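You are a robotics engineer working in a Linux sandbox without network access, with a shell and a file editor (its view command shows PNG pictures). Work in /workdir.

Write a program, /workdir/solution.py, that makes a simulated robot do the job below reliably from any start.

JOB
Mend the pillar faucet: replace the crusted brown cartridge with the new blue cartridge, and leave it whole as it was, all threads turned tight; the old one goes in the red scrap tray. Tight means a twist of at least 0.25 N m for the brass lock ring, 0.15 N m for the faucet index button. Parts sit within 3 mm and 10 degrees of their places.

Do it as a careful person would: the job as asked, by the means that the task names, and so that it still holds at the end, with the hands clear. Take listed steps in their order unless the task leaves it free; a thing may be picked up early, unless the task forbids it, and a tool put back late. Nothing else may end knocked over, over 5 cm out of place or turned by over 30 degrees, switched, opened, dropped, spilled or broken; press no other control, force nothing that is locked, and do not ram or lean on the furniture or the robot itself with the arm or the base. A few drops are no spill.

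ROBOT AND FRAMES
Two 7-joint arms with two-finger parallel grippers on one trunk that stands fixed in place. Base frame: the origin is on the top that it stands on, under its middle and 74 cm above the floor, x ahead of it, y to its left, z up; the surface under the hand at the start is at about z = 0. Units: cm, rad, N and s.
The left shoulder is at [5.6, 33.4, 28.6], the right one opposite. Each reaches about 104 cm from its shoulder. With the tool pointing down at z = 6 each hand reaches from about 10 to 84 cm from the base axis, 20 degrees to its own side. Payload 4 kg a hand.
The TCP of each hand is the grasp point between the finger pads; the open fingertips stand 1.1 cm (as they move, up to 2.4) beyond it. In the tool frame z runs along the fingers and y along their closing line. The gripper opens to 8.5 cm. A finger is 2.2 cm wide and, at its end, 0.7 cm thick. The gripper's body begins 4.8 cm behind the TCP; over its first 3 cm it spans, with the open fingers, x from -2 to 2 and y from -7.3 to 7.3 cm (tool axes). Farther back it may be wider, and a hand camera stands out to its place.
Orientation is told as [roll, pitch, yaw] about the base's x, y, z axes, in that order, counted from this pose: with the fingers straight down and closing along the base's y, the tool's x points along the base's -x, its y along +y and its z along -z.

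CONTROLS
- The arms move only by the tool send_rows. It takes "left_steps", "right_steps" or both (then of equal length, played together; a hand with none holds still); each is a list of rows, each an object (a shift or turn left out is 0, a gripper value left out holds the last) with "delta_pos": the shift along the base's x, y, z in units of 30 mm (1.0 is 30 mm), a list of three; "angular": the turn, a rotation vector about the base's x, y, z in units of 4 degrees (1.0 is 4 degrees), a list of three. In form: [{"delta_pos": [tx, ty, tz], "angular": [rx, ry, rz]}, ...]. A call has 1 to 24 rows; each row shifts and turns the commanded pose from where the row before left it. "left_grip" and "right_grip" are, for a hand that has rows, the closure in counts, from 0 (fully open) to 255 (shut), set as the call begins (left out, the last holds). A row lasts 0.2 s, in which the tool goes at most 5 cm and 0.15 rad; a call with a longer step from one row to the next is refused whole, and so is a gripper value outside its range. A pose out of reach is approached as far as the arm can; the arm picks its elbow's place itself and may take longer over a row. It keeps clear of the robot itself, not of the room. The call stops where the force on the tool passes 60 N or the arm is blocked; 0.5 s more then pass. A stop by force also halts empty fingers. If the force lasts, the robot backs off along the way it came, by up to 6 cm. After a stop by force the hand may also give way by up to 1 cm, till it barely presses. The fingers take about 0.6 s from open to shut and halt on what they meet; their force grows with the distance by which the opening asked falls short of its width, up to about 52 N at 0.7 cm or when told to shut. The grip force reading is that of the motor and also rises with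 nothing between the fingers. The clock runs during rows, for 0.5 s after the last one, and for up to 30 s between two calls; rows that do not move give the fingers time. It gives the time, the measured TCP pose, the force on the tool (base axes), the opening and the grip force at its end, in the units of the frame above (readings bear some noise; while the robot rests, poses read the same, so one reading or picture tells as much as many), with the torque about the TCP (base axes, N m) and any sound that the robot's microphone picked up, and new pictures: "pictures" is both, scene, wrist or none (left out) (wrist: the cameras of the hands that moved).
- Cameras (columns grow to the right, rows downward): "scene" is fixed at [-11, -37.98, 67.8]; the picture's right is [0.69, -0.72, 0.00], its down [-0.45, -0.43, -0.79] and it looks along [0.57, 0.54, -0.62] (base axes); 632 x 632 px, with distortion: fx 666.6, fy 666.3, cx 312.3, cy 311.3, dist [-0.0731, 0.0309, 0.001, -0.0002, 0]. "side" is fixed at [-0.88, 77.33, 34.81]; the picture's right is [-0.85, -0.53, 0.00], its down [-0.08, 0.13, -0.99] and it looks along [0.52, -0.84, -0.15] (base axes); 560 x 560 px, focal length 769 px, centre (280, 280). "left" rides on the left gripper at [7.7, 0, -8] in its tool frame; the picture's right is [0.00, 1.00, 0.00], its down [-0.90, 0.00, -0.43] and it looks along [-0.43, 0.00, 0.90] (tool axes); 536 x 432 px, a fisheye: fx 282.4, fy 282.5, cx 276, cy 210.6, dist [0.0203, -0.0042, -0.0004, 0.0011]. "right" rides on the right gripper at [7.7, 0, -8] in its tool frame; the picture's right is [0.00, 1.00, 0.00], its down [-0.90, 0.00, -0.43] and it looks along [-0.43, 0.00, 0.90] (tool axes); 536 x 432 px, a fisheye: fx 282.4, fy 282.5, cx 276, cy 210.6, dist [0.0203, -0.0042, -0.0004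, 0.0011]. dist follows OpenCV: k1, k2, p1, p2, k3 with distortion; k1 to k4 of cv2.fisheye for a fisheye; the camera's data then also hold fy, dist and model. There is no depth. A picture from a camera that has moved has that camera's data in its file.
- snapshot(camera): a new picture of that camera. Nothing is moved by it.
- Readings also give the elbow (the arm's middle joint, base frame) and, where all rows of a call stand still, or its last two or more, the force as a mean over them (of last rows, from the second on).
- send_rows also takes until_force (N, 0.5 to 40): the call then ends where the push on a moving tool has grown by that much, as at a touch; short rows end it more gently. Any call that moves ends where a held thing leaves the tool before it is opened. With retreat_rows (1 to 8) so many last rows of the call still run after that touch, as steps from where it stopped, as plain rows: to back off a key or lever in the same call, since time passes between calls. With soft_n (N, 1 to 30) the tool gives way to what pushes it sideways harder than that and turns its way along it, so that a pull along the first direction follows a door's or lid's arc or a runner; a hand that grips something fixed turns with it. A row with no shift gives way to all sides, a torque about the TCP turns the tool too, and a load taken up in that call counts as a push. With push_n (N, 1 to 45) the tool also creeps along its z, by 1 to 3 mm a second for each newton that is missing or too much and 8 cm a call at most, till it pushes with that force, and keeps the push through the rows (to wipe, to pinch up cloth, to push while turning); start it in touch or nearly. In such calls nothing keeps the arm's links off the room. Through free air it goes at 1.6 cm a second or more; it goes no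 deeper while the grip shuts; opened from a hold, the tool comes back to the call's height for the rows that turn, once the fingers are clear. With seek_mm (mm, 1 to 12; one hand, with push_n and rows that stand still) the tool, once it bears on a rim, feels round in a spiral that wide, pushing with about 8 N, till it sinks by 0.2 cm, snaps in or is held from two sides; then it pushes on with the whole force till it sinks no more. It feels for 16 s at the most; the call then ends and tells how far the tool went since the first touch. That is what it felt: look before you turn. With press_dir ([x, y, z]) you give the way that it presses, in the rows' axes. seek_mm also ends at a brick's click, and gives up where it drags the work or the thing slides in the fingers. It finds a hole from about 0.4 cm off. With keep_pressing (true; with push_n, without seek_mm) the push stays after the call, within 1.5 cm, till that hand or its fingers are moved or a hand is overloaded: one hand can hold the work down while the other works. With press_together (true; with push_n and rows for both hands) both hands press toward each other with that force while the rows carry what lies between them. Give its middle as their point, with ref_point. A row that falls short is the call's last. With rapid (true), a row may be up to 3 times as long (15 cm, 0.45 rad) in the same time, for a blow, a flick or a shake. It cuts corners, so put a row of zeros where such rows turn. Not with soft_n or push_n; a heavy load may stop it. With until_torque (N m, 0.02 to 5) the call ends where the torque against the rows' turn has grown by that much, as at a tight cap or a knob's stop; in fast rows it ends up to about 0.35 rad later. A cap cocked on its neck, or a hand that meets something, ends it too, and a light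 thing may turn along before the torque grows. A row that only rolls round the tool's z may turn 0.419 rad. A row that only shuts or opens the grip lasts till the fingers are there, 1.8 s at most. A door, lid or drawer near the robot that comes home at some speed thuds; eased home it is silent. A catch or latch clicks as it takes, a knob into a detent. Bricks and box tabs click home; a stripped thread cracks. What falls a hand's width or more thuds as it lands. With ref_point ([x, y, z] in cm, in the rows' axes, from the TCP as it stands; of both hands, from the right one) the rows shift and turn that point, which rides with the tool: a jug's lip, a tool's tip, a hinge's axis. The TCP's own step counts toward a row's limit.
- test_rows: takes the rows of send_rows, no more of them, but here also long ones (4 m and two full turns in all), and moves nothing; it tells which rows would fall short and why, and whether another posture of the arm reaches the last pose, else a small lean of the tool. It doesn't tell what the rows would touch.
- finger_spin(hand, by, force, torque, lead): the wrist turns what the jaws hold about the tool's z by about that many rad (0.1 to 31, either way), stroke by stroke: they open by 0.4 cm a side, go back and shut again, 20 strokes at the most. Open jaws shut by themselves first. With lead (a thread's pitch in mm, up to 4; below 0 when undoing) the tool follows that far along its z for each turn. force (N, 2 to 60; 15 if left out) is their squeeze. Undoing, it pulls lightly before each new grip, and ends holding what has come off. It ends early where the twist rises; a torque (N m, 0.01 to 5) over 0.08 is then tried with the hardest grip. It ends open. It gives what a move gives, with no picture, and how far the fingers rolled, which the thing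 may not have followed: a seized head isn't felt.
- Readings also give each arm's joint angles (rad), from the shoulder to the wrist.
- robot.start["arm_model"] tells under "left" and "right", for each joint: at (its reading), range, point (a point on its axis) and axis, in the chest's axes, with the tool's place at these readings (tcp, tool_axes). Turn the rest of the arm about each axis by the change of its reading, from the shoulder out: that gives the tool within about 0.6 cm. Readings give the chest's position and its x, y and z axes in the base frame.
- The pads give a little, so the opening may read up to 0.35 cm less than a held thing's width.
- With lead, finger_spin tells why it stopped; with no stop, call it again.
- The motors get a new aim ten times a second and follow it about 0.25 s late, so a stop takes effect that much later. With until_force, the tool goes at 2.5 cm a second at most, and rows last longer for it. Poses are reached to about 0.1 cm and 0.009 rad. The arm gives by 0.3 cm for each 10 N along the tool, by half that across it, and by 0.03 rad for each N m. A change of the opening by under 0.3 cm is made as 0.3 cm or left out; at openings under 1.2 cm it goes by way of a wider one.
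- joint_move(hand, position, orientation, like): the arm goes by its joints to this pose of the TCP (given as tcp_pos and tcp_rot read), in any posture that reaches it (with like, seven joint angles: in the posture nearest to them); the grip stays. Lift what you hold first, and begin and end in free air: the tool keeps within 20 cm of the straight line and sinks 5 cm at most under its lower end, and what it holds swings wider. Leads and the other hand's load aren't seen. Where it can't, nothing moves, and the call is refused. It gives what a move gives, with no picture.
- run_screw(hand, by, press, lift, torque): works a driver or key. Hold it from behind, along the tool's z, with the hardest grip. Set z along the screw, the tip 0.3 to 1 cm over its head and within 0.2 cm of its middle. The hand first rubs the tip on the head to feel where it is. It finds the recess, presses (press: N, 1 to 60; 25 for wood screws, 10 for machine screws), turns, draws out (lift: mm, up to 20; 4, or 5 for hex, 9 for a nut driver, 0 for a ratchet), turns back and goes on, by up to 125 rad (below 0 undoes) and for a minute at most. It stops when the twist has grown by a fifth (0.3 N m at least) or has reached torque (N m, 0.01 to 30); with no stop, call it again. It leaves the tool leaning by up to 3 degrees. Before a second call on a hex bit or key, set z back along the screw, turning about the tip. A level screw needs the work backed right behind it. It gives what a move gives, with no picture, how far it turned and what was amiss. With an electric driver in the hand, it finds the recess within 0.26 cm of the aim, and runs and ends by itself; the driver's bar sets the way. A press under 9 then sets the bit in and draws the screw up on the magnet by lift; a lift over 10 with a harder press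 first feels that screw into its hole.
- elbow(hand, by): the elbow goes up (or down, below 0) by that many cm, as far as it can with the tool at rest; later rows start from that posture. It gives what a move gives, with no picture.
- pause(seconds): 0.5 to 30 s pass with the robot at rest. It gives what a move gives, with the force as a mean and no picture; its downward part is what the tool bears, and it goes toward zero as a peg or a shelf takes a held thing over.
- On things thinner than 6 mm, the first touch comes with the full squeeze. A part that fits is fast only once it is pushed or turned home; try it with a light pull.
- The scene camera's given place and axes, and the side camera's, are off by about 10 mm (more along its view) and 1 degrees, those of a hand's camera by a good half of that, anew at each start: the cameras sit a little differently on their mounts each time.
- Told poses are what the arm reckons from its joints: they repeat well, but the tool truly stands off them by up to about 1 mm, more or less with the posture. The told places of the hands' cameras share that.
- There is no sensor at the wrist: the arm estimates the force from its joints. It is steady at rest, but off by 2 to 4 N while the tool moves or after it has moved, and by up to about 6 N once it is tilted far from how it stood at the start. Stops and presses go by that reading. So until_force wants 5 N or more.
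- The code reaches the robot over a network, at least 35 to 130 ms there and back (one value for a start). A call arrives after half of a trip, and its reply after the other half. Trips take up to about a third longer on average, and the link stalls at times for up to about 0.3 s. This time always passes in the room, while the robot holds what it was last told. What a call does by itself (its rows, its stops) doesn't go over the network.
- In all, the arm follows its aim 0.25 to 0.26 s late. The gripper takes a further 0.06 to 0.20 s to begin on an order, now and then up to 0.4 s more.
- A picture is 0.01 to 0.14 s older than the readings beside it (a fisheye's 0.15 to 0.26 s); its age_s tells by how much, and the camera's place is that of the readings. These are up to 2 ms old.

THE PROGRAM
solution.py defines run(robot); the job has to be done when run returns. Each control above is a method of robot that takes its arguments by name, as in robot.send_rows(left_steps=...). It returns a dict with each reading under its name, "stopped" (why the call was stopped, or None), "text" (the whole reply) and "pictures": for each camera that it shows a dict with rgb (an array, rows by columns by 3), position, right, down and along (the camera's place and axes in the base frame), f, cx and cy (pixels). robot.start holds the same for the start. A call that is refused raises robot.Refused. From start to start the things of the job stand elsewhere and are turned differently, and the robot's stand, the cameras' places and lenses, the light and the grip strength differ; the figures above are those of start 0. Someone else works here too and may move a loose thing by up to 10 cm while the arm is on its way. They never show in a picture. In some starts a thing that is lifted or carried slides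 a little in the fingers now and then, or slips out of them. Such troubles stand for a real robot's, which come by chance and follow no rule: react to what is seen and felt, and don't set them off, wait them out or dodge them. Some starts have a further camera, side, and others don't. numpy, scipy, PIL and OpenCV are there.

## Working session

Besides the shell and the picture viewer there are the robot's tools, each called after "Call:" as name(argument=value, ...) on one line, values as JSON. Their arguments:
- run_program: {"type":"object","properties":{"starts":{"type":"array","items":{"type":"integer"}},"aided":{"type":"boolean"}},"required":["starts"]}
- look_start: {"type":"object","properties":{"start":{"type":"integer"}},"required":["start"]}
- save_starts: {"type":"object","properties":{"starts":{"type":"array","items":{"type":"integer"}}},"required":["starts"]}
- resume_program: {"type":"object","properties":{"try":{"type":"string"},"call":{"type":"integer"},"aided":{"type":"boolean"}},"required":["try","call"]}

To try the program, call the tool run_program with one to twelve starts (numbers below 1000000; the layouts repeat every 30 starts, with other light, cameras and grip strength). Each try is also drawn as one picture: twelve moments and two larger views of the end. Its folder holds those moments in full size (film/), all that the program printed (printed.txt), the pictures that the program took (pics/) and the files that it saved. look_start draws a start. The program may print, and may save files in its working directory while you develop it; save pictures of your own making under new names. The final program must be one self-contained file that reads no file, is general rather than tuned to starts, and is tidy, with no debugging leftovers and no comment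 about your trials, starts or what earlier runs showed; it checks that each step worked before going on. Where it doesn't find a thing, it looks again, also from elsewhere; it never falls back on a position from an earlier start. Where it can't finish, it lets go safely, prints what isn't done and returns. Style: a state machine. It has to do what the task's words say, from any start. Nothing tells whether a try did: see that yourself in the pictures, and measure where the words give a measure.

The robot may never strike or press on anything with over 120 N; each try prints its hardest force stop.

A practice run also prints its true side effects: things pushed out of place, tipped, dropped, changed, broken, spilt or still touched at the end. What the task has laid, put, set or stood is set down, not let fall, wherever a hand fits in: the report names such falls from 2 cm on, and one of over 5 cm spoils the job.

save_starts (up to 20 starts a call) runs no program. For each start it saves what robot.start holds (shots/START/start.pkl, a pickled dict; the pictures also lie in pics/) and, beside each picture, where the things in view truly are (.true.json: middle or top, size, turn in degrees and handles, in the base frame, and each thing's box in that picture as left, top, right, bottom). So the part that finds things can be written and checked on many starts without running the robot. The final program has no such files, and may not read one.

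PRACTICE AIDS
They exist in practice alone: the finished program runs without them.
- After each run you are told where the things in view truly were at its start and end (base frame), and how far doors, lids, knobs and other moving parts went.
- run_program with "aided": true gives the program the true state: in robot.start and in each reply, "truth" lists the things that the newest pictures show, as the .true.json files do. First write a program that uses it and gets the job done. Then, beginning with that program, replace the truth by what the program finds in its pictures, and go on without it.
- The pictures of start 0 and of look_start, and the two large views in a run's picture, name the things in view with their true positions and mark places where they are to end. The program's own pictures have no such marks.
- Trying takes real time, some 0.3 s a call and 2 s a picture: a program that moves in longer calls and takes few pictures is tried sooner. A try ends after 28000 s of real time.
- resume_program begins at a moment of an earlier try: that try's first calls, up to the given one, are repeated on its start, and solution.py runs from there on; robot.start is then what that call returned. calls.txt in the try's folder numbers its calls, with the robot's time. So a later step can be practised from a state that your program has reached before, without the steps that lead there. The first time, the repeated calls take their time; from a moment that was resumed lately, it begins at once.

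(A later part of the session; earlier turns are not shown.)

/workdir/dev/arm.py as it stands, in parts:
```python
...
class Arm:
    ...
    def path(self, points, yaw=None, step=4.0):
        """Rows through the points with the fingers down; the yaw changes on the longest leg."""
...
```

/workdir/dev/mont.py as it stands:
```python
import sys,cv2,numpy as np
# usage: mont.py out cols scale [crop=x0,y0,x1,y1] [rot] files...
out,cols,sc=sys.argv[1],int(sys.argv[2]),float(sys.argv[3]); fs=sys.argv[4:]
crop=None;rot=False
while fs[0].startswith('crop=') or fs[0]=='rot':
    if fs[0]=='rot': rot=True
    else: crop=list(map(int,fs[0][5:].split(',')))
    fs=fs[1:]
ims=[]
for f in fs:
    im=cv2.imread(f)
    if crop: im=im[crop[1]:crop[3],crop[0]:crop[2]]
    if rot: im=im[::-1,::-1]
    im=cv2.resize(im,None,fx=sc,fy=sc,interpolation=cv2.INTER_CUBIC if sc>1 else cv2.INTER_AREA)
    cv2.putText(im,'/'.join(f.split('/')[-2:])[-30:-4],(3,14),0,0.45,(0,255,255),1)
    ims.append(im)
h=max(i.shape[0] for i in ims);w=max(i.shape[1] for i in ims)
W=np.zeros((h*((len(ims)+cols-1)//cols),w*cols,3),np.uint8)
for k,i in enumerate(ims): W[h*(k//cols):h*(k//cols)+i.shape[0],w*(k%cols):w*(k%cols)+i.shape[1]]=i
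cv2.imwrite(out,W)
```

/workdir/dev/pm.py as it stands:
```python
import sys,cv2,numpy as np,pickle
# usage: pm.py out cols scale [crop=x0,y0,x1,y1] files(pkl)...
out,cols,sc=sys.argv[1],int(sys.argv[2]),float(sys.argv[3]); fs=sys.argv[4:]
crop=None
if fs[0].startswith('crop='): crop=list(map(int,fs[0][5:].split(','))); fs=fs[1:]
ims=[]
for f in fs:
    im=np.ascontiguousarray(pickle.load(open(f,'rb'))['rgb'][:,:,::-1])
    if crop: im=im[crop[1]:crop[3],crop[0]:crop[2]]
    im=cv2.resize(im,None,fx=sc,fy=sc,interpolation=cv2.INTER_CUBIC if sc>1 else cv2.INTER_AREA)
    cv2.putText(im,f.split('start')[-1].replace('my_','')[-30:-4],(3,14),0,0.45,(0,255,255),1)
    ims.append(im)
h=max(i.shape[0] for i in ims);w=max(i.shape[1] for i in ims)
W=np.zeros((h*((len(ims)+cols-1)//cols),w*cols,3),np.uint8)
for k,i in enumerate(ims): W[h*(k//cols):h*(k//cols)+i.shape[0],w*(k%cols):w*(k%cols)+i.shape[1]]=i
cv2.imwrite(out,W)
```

View /workdir/v/a.png

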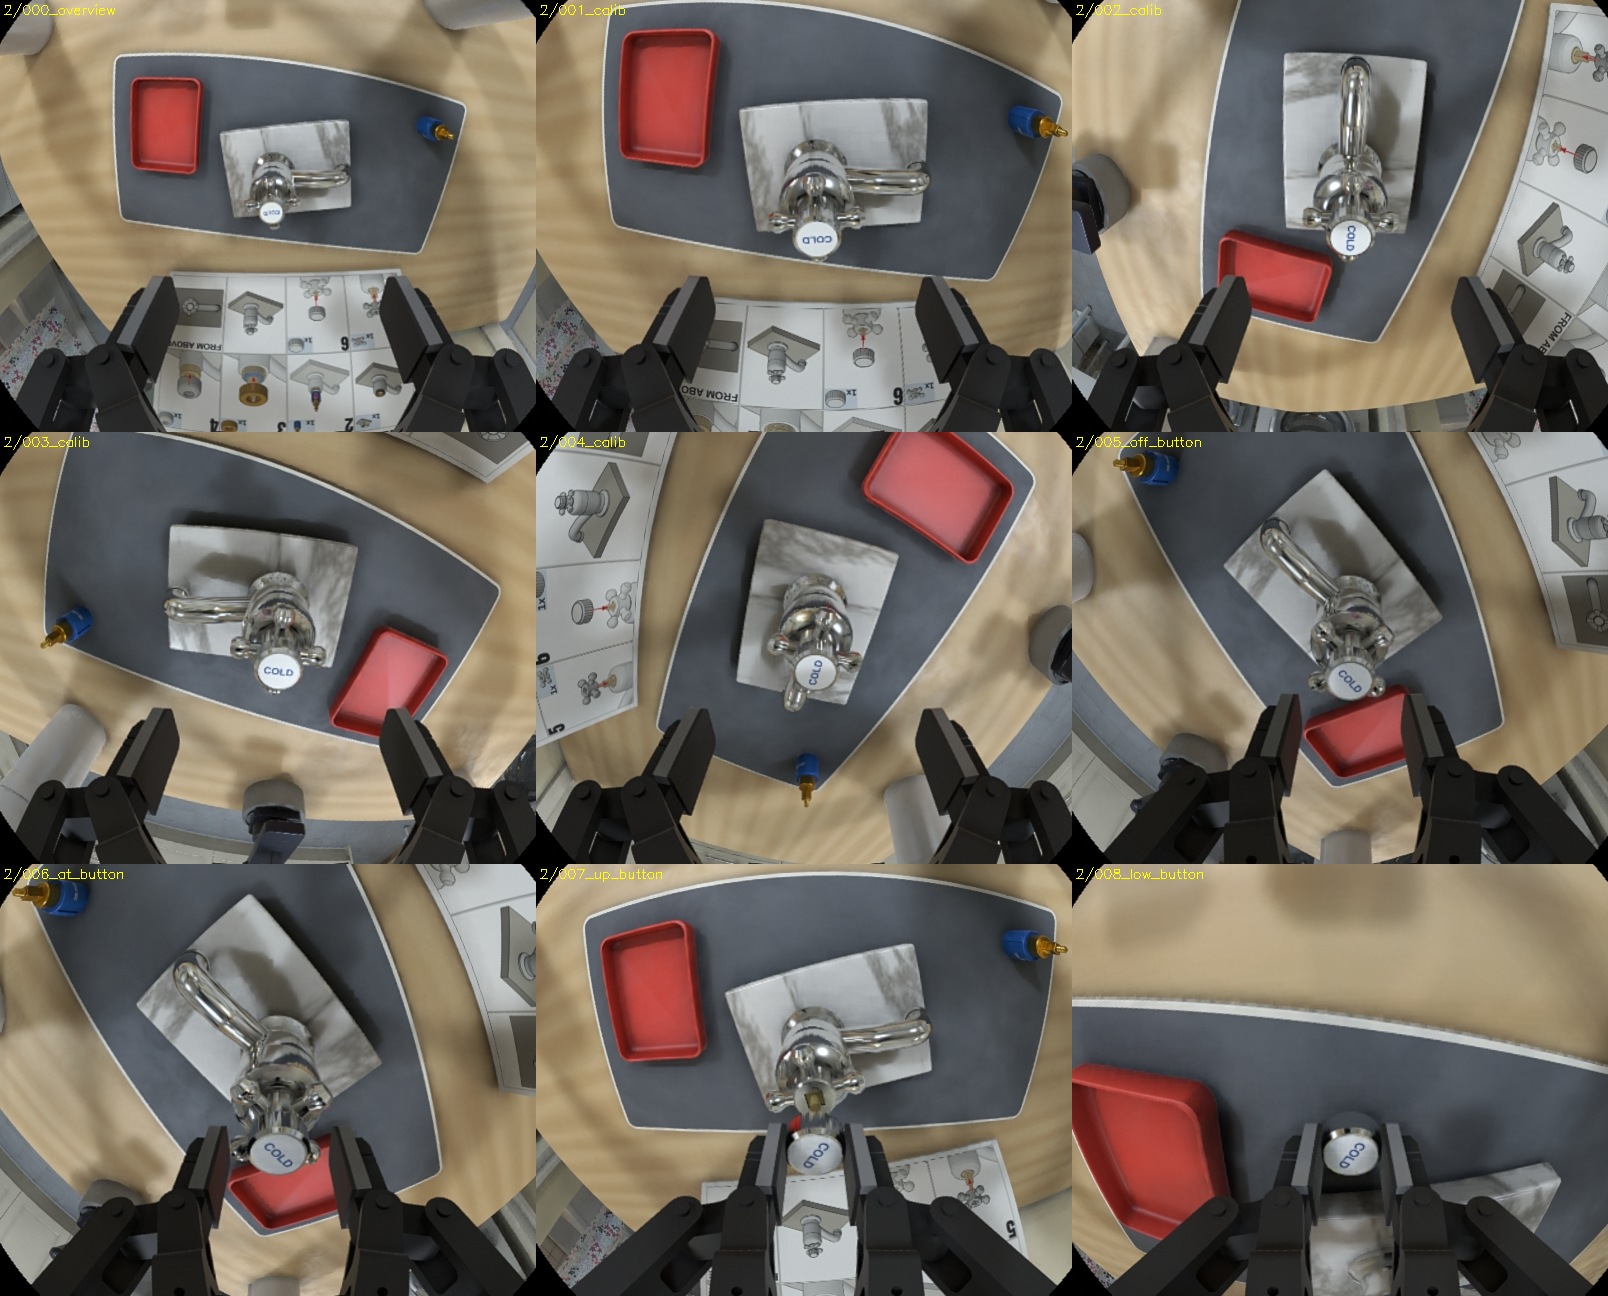

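```bash
cd /workdir && R=runs/020_start2; python dev/pm.py v/a.png 4 0.9 $R/my_009* $R/my_010* $R/my_013* $R/my_015* $R/my_016* $R/my_019* $R/my_021* $R/my_022* $R/my_024* $R/my_026* $R/my_027* $R/my_030*;  python dev/pm.py v/b.png 4 0.9 $R/my_031* $R/my_033* $R/my_034* $R/my_035* $R/my_036* $R/my_037* $R/my_038* $R/my_039* $R/my_042* $R/my_043* $R/my_044* $R/my_046*
```

```text
(no output)
```

View /workdir/v/a.png

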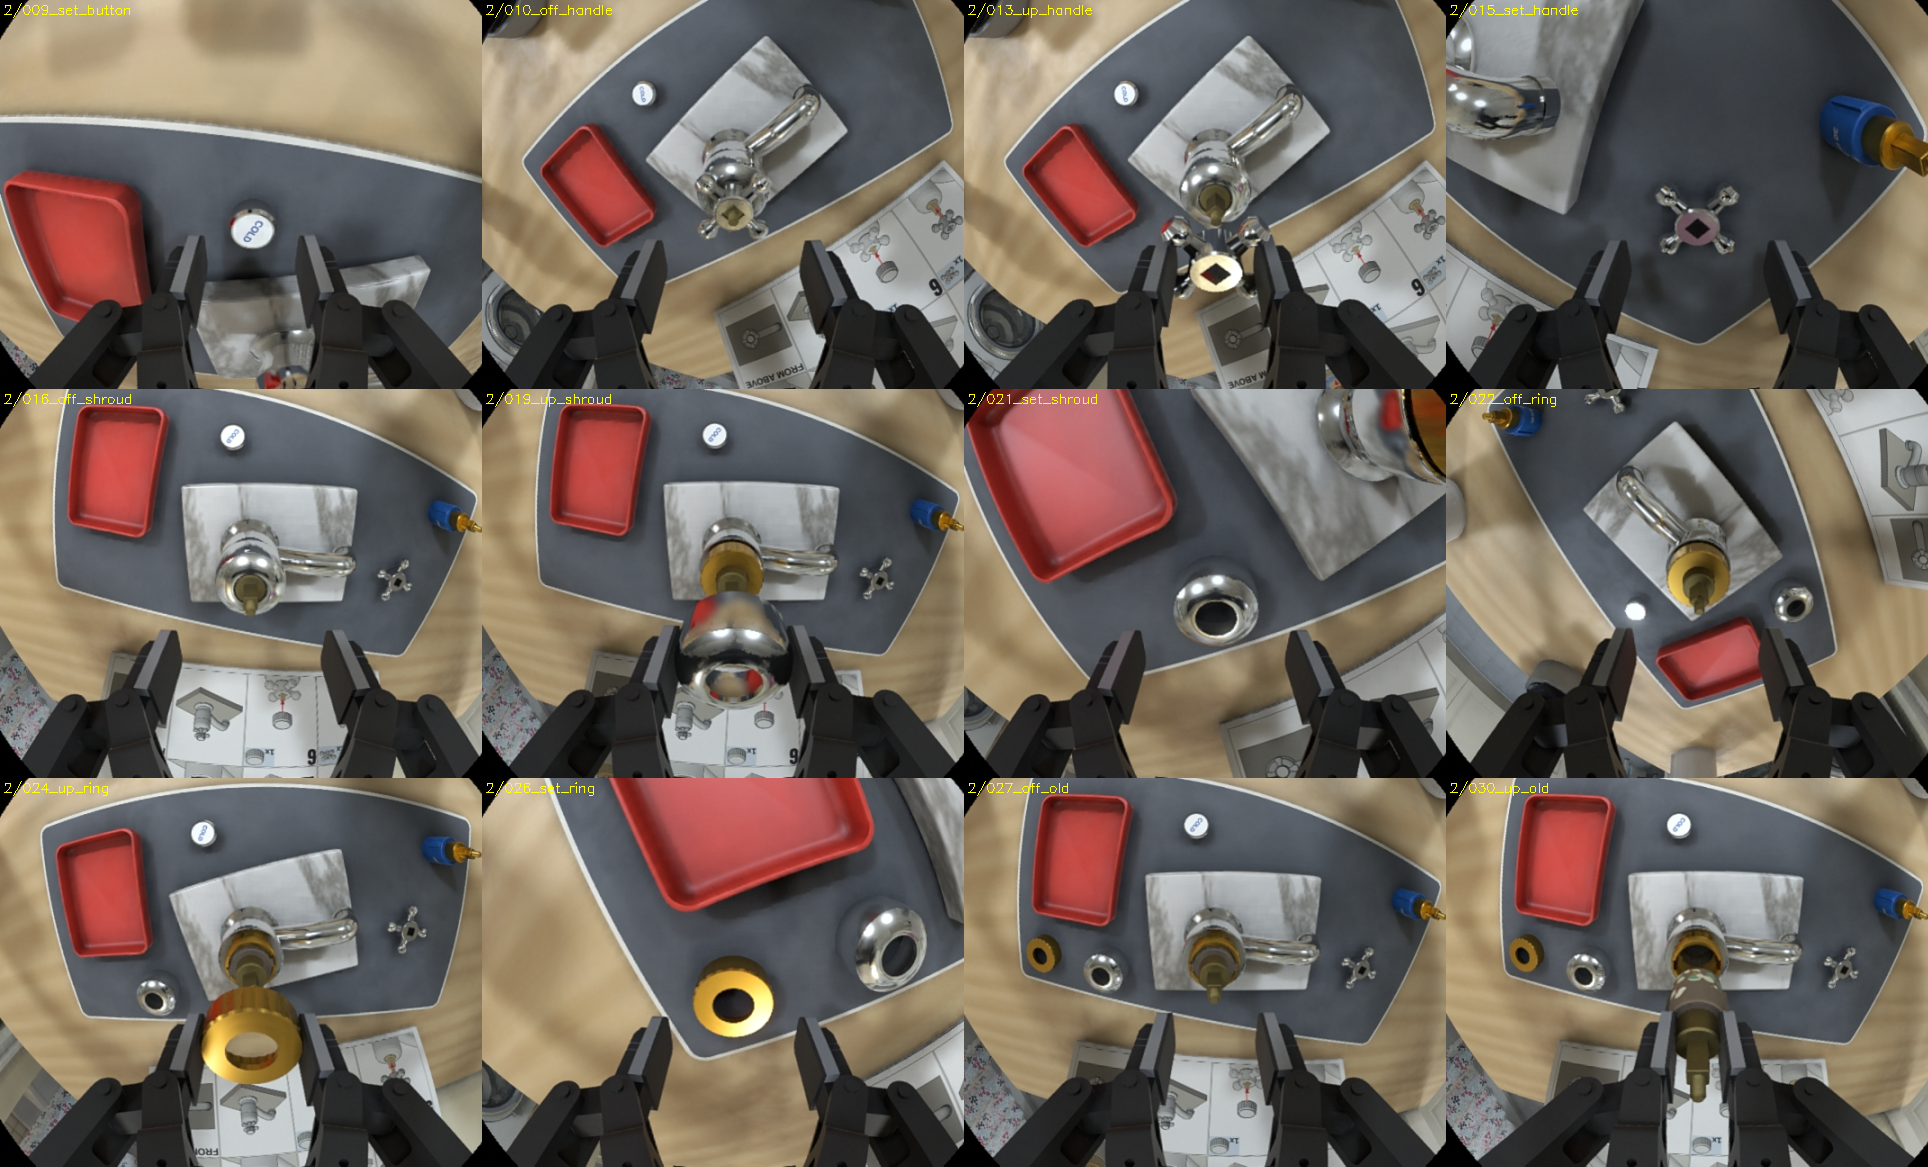

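View /workdir/v/b.png

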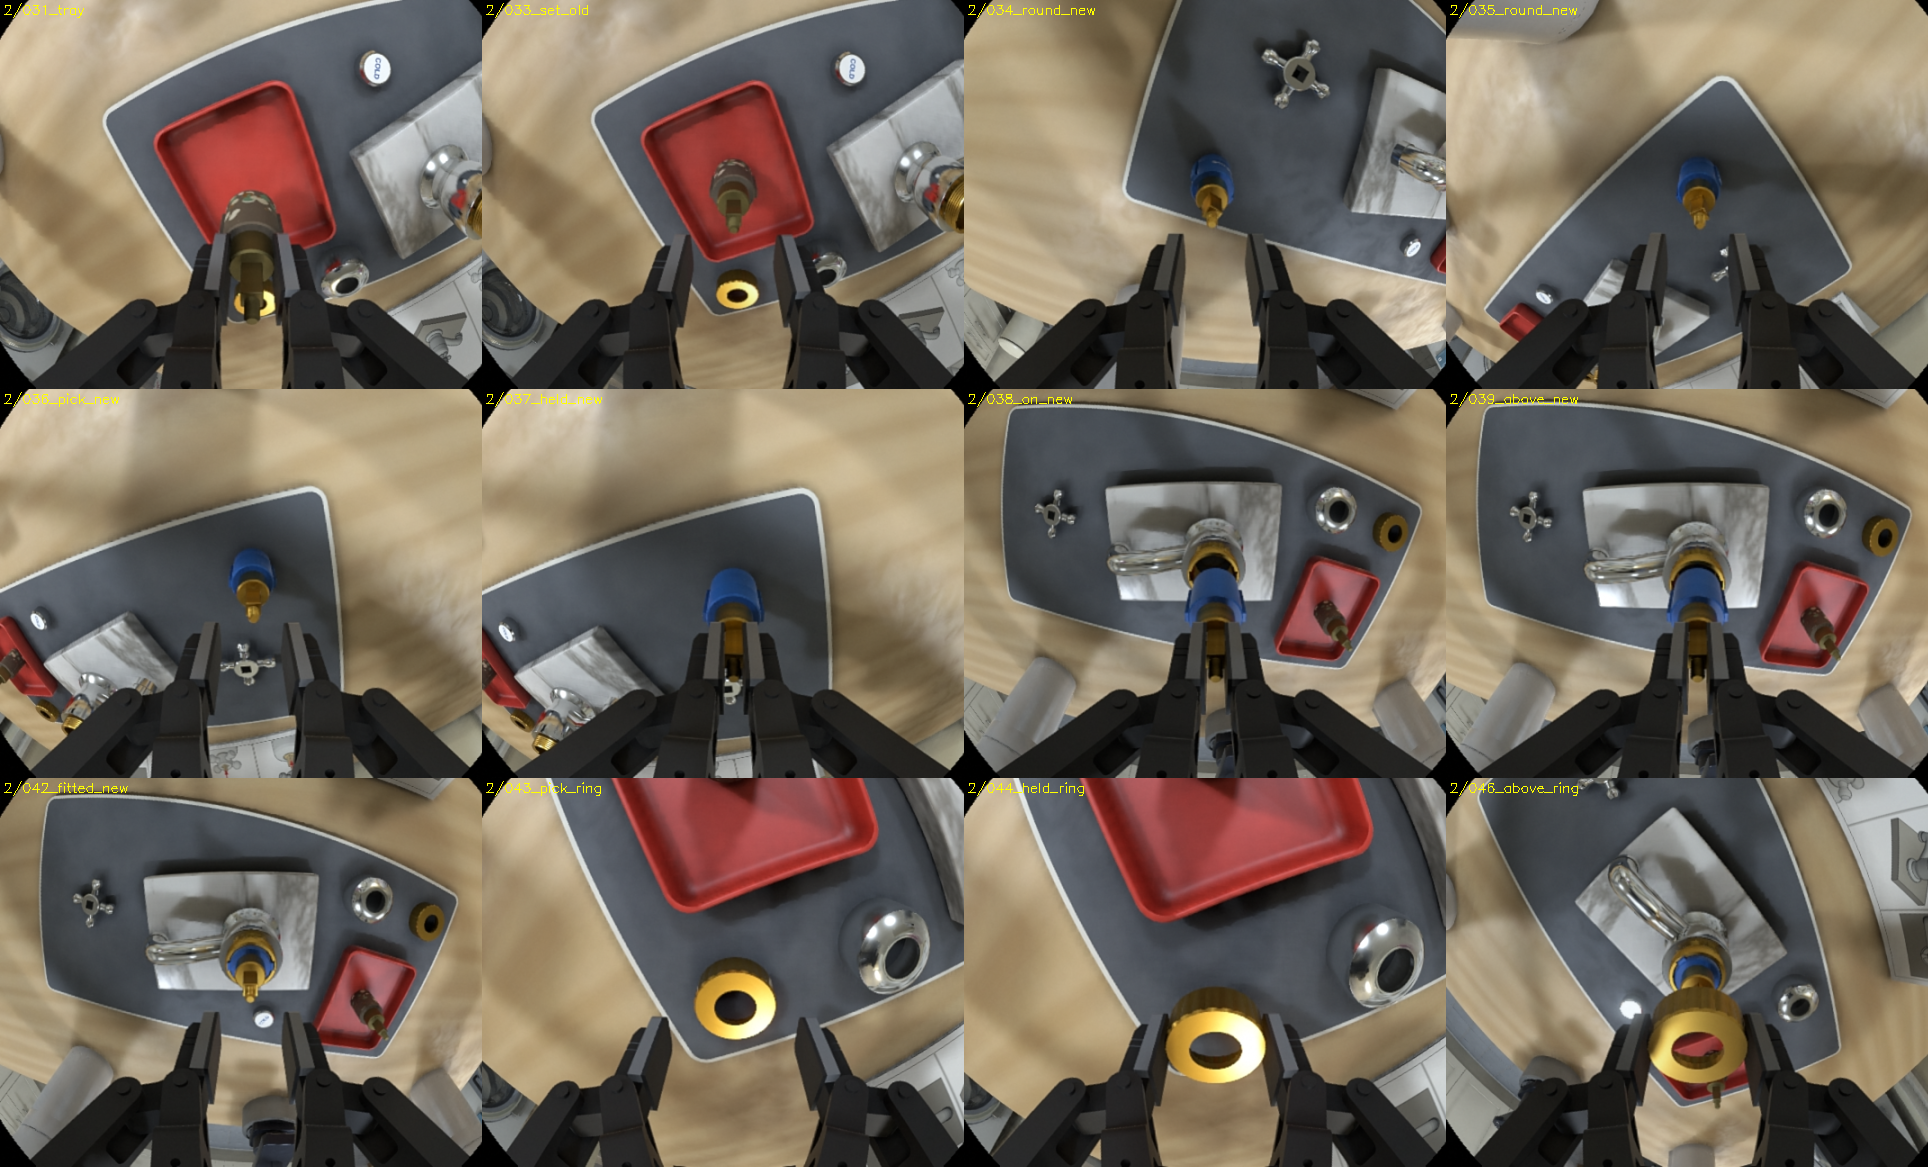

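```bash
cd /workdir && python dev/pm.py v/a.png 4 0.9 runs/020_start*/my_000* runs/019_start{11,19,21}/my_o.pkl; python dev/mont.py v/b.png 6 0.6 shots/{0..29}/pics/*right.png
```

```text
(no output)
```

View /workdir/v/a.png

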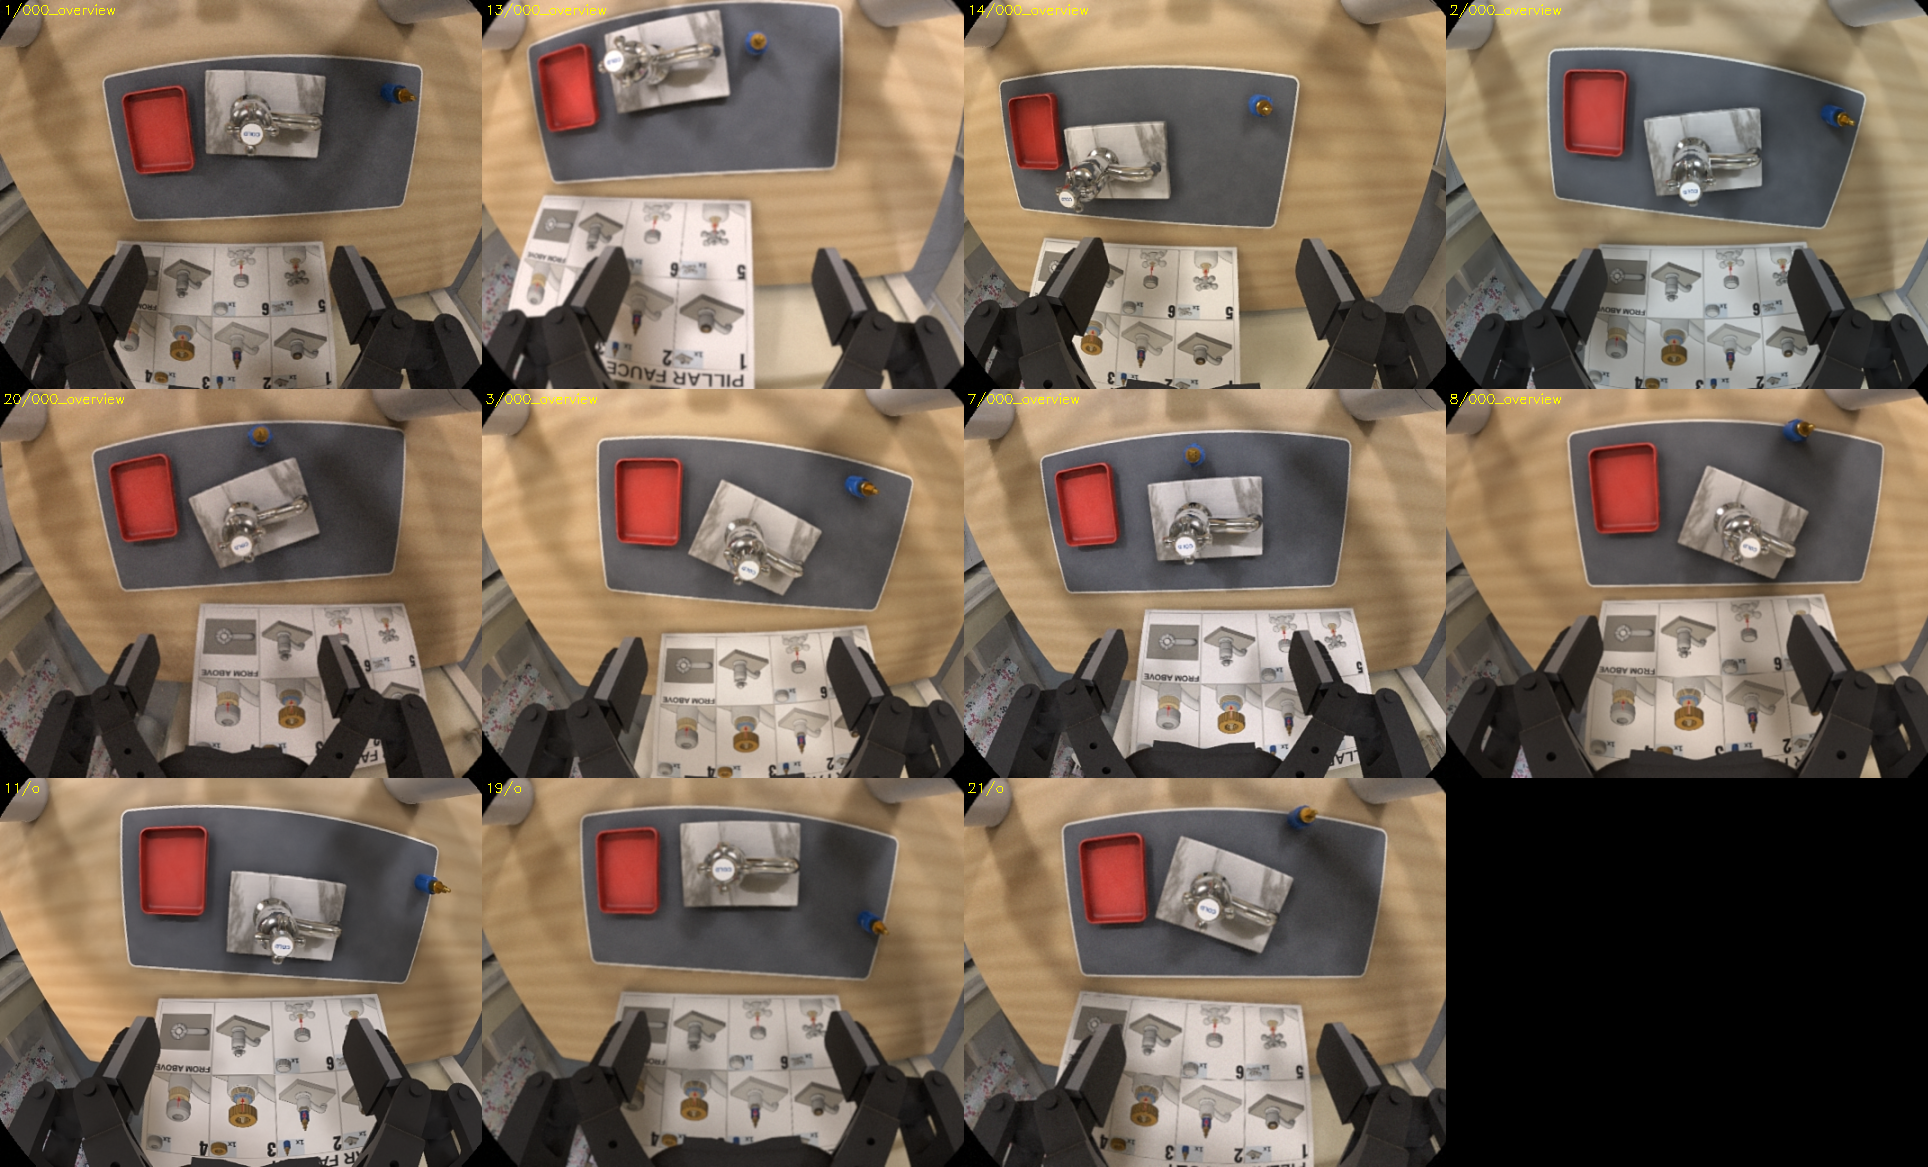

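View /workdir/v/b.png

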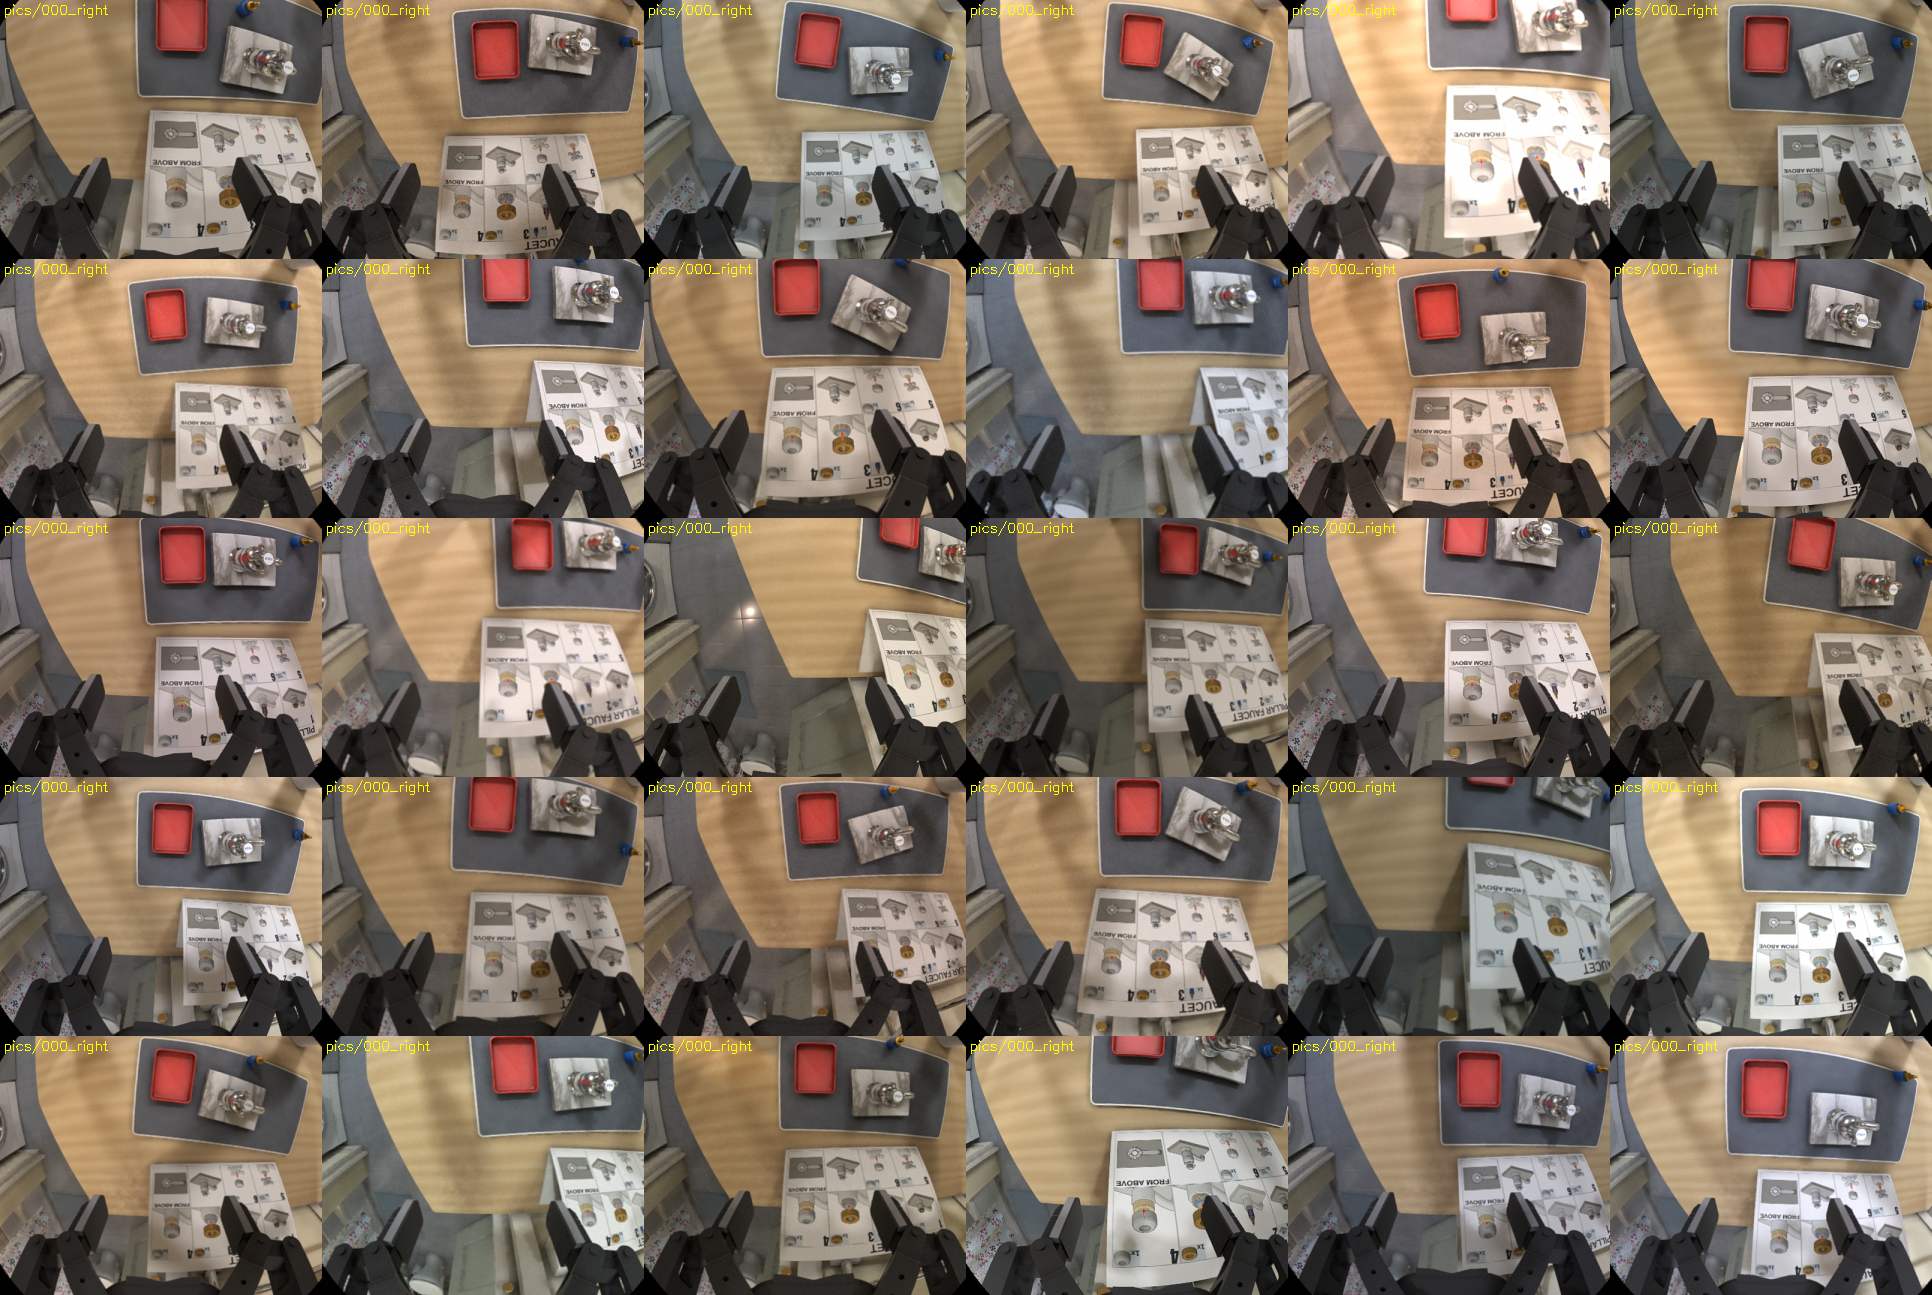

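```bash
cd /workdir && cat > dev/slides.py <<'E'
import pickle,glob,sys,numpy as np,re,math
NAMES = {'button': 'faucet index button', 'handle': 'cross handle', 'shroud': 'faucet bell shroud', 'ring': 'brass lock ring',
         'old': 'crusted brown cartridge', 'new': 'new blue cartridge', 'tray': 'red scrap tray', 'board': 'grey work board',
         'faucet': 'pillar faucet on its stone block'}
for run in sys.argv[1:]:
    print('==',run)
    last={}
    line={}
    for f in sorted(glob.glob(run+'/my_*.pkl')):
        d=pickle.load(open(f,'rb')); tag=re.sub(r'.*my_\d+_','',f)[:-4]
        T={k:t for k,n in NAMES.items() for t in d['truth'] if t['name']==n and 'centre' in t}
        st,_,nm=tag.partition('_')
        if tag=='tray': nm='old'
        if st in('up','low','held','on','above','tray','pulled') and nm in T:
            t=T[nm]; o=d['R'].T@(np.array(t['centre'])-d['tcp'])
            line.setdefault(nm,[]).append(f"{st}({o[0]:.1f},{o[1]:.1f},{o[2]:.1f}|{t['tilt']:.0f})")
        for k,t in T.items():
            if k in last and k!=nm and np.linalg.norm(np.array(t['centre'][:2])-last[k][:2])>0.5: print('  moved',k,tag,last[k],t['centre'])
            last[k]=t['centre']
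    for k,v in line.items(): print('  ',k,' '.join(v).replace('-0.0','0').replace('0.0','0'))
E
python dev/slides.py runs/020_start*
```

```text
== runs/020_start1
   button up(0,0,2.1|1) low(0.1,0,2.1|1)
   handle pulled(0,0,1.6|0) up(0,0,1.7|0) low(0.1,-0.1,1.7|0)
   shroud pulled(0,0,0.7|0) up(0,0,0.8|0) low(0,0,0.8|1) held(0,0,0.9|0) on(0,0,0.8|0) above(0,0,0.8|0)
   ring up(-0.1,-0.1,1.4|0) low(0,-0.1,1.4|0) held(0.1,0,1.7|0) on(0.1,0,1.7|0) above(0.1,0,1.7|0)
   old pulled(0.1,0,2.1|0) up(0,0,2.1|0) tray(0.1,0,2.1|1) low(0,-0.1,2.1|1)
   new held(-0.1,0,3.7|0) on(0,0,3.7|0) above(0,0,3.7|0)
== runs/020_start13
   button up(0.1,0,2.1|0) low(0,0,2.1|0)
   handle pulled(0,0,1.6|0) up(0,0,1.6|0) low(-0.1,0,1.6|0)
   shroud pulled(0,0,0.8|0) up(0,0,0.8|0) low(0,0,0.8|0)
   ring up(0.1,0,1.5|0) low(0.1,0,1.5|0)
   old pulled(0,0,2.2|1) up(0,0,2.2|1) tray(0,0,2.0|1) low(0.1,-0.1,2.1|1)
== runs/020_start14
   button up(0,0,2.1|1) low(0,0,2.1|0) held(0.2,0,2.0|0) on(0.2,0.1,2.0|1) above(0.1,0,2.0|1)
   handle pulled(0,0,1.6|0) up(0,0,1.6|0) low(-0.1,0,1.6|6) held(0,0,1.6|1) on(0,0,1.6|1) above(0,0,1.5|1)
   shroud pulled(0,0,0.8|0) up(-0.1,0,0.7|0) low(0,0.1,0.7|0) held(0.1,0.1,0.9|0) on(0,0,0.8|0) above(0,0,0.7|0)
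   ring up(0,0.1,1.5|0) low(0,-0.1,1.4|0) held(0,0,1.6|0) on(0,0,1.6|0) above(0,0,1.5|0)
   old pulled(-0.1,-0.1,2.1|0) up(0,0,2.0|0) tray(0,0,2.0|0) low(0,0,2.0|0)
   new held(-0.1,0.1,3.6|0) on(-0.1,0,3.6|0) above(-0.1,0,3.6|0)
== runs/020_start2
   button up(0,0,2.2|1) low(-0.1,0,2.1|1) held(0,0,1.9|0) on(0,-0.1,1.9|0) above(0,0,2.0|0)
   handle pulled(0,0.1,1.5|0) up(0,0,1.5|0) low(0,0,1.5|0) held(-0.1,0,1.6|1) on(0,0,1.6|1) above(0,0,1.6|0)
   shroud pulled(0.1,0,0.8|0) up(0,0,0.9|0) low(0.1,0,0.9|0) held(0,0,0.9|0) on(-0.1,0.1,0.8|0) above(-0.1,0,0.9|0)
   ring up(0.1,0,1.5|0) low(0,0,1.5|0) held(0,0,1.6|0) on(-0.1,-0.1,1.5|0) above(0,0,1.5|0)
   old pulled(-0.1,0,2.1|0) up(0,0,2.1|0) tray(0,0,2.1|0) low(-0.1,0,2.2|0)
   new held(0,0,3.7|0) on(0,0,3.6|1) above(0,0,3.7|0)
== runs/020_start20
   button up(-0.1,0.1,1.9|1) low(-0.1,0,1.9|0) held(0.1,0,2.0|0) on(0,0,1.9|0) above(0,0,1.9|0)
   handle pulled(-0.1,0,1.7|0) up(0,0,1.7|0) low(0,0,1.7|0) held(0,0,1.6|1) on(0,0,1.6|1) above(0,0,1.6|1)
   shroud pulled(-0.1,0,0.8|0) up(0.1,0.1,0.8|0) low(0,0,0.8|0) held(0,0,0.9|0) on(0,0,0.9|1) above(0,0.1,0.9|1)
   ring up(-0.1,0,1.4|0) low(-0.1,0,1.4|0) held(0,0,1.6|0) on(0,0,1.6|0) above(0.1,0,1.6|0)
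   old pulled(0,0,2.0|1) up(0,0,2.1|1) tray(0,0,2.1|1) low(0,0,2.1|1)
   new held(0,0,3.6|1) on(0,0,3.7|1) above(-0.1,0.1,3.6|1)
== runs/020_start3
   button up(-0.2,-0.1,2.2|0) low(-0.2,0,2.1|0)
   handle pulled(-0.1,0.1,1.7|0) up(-0.1,0.1,1.7|0) low(-0.1,0,1.6|0)
   shroud pulled(-0.1,0,0.8|0) up(0,0,0.7|0) low(0,0,0.8|0)
   ring up(-0.2,0,1.4|0) low(-0.1,0,1.4|0)
   old pulled(0.1,0,2.1|0) up(0.1,0,2.1|0) tray(0.1,0,2.1|0) low(0.1,0,2.1|0)
   new held(-0.1,0.1,3.6|0) on(0.1,0,4.0|0) above(0.2,0,3.9|0)
== runs/020_start7
   button up(0,0.1,2.1|0) low(0,0,2.1|1) held(0,0,2.0|1) on(0,0,1.9|1) above(0,0,2.0|1)
   handle pulled(0,0,1.6|0) up(0,0,1.6|0) low(0.1,0,1.6|0) held(0,-0.1,1.7|1) on(0.1,0,1.7|1) above(0,0,1.6|1)
   shroud pulled(0,0,0.9|0) up(0,0.1,0.8|0) low(0,0,0.8|0) held(0,0.1,0.9|0) on(0,0,0.9|0) above(-0.1,0,0.9|0)
   ring up(0,0.1,1.5|1) low(0.1,0.1,1.4|0) held(0,0.1,1.6|0) on(0,0,1.5|0) above(0,-0.1,1.6|0)
   old pulled(0.1,0,2.1|0) up(0.1,0,2.2|0) tray(0,0.1,2.1|0) low(0.1,0,2.2|0)
   new held(-0.1,0,3.5|0) on(-0.1,0,3.8|1) above(-0.1,0,3.7|1)
== runs/020_start8
   button up(0,0,2.1|0) low(0,0,2.1|0)
   handle pulled(0,0,1.6|0) up(0,0,1.6|0) low(0,0,1.6|0)
   shroud pulled(0,0,0.8|0) up(0,0,0.8|0) low(0,0,0.7|0)
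   ring up(0,0,1.4|0) low(0,0,1.4|0)
   old pulled(0,0,2.2|0) up(0,0.1,2.1|0) tray(0,0,2.1|0) low(0,0.1,2.2|0)
```

```bash
cd /workdir && cat > dev/data.py <<'E'
import pickle,glob,sys,numpy as np,re,math,os
NAMES = {'button': 'faucet index button', 'handle': 'cross handle', 'shroud': 'faucet bell shroud', 'ring': 'brass lock ring',
         'old': 'crusted brown cartridge', 'new': 'new blue cartridge', 'tray': 'red scrap tray', 'board': 'grey work board',
         'faucet': 'pillar faucet on its stone block'}
def truths(tr): return {k:t for k,n in NAMES.items() for t in (tr or []) if t['name']==n and 'centre' in t}
def load(f):
    d=pickle.load(open(f,'rb')); d['T']=truths(d.get('truth')); d['file']=f; d['tag']=re.sub(r'.*my_(\d+_)?','',f)[:-4]; return d
def run(r,pat='*'): return [load(f) for f in sorted(glob.glob(f'{r}/my_{pat}.pkl'))]
E
python - <<'E'
import sys; sys.path.insert(0,'dev')
from data import *
for r in sorted(glob.glob('runs/019_*')+glob.glob('runs/020_*')):
    s=r.split('start')[1]
    S=pickle.load(open(f'shots/{s}/start.pkl','rb'))
    import json
    T0={}
    for f in glob.glob(f'shots/{s}/pics/*.true.json'): T0.update(truths(json.load(open(f))['things']))
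    out=[]
    for d in run(r)[:6]:
        for k in ('new','tray','faucet','board'):
            if k in d['T'] and k in T0 and np.linalg.norm(np.array(d['T'][k]['centre'])-T0[k]['centre'])>0.4: out.append((d['tag'],k,d['T'][k]['centre'],T0[k]['centre']))
    print(r,out[:2])
E
```

```text
runs/019_start1 []
runs/019_start11 []
runs/019_start13 []
runs/019_start14 []
runs/019_start19 []
runs/019_start20 []
runs/019_start21 []
runs/019_start3 []
runs/019_start7 []
runs/019_start8 []
runs/020_start1 []
runs/020_start13 []
runs/020_start14 []
runs/020_start2 []
runs/020_start20 []
runs/020_start3 []
runs/020_start7 []
runs/020_start8 []
```

```bash
cd /workdir && python dev/pm.py v/a.png 2 3 crop=130,70,430,300 runs/020_start2/my_003* runs/020_start13/my_002* runs/020_start1/my_001* runs/020_start14/my_004*
```

```text
(no output)
```

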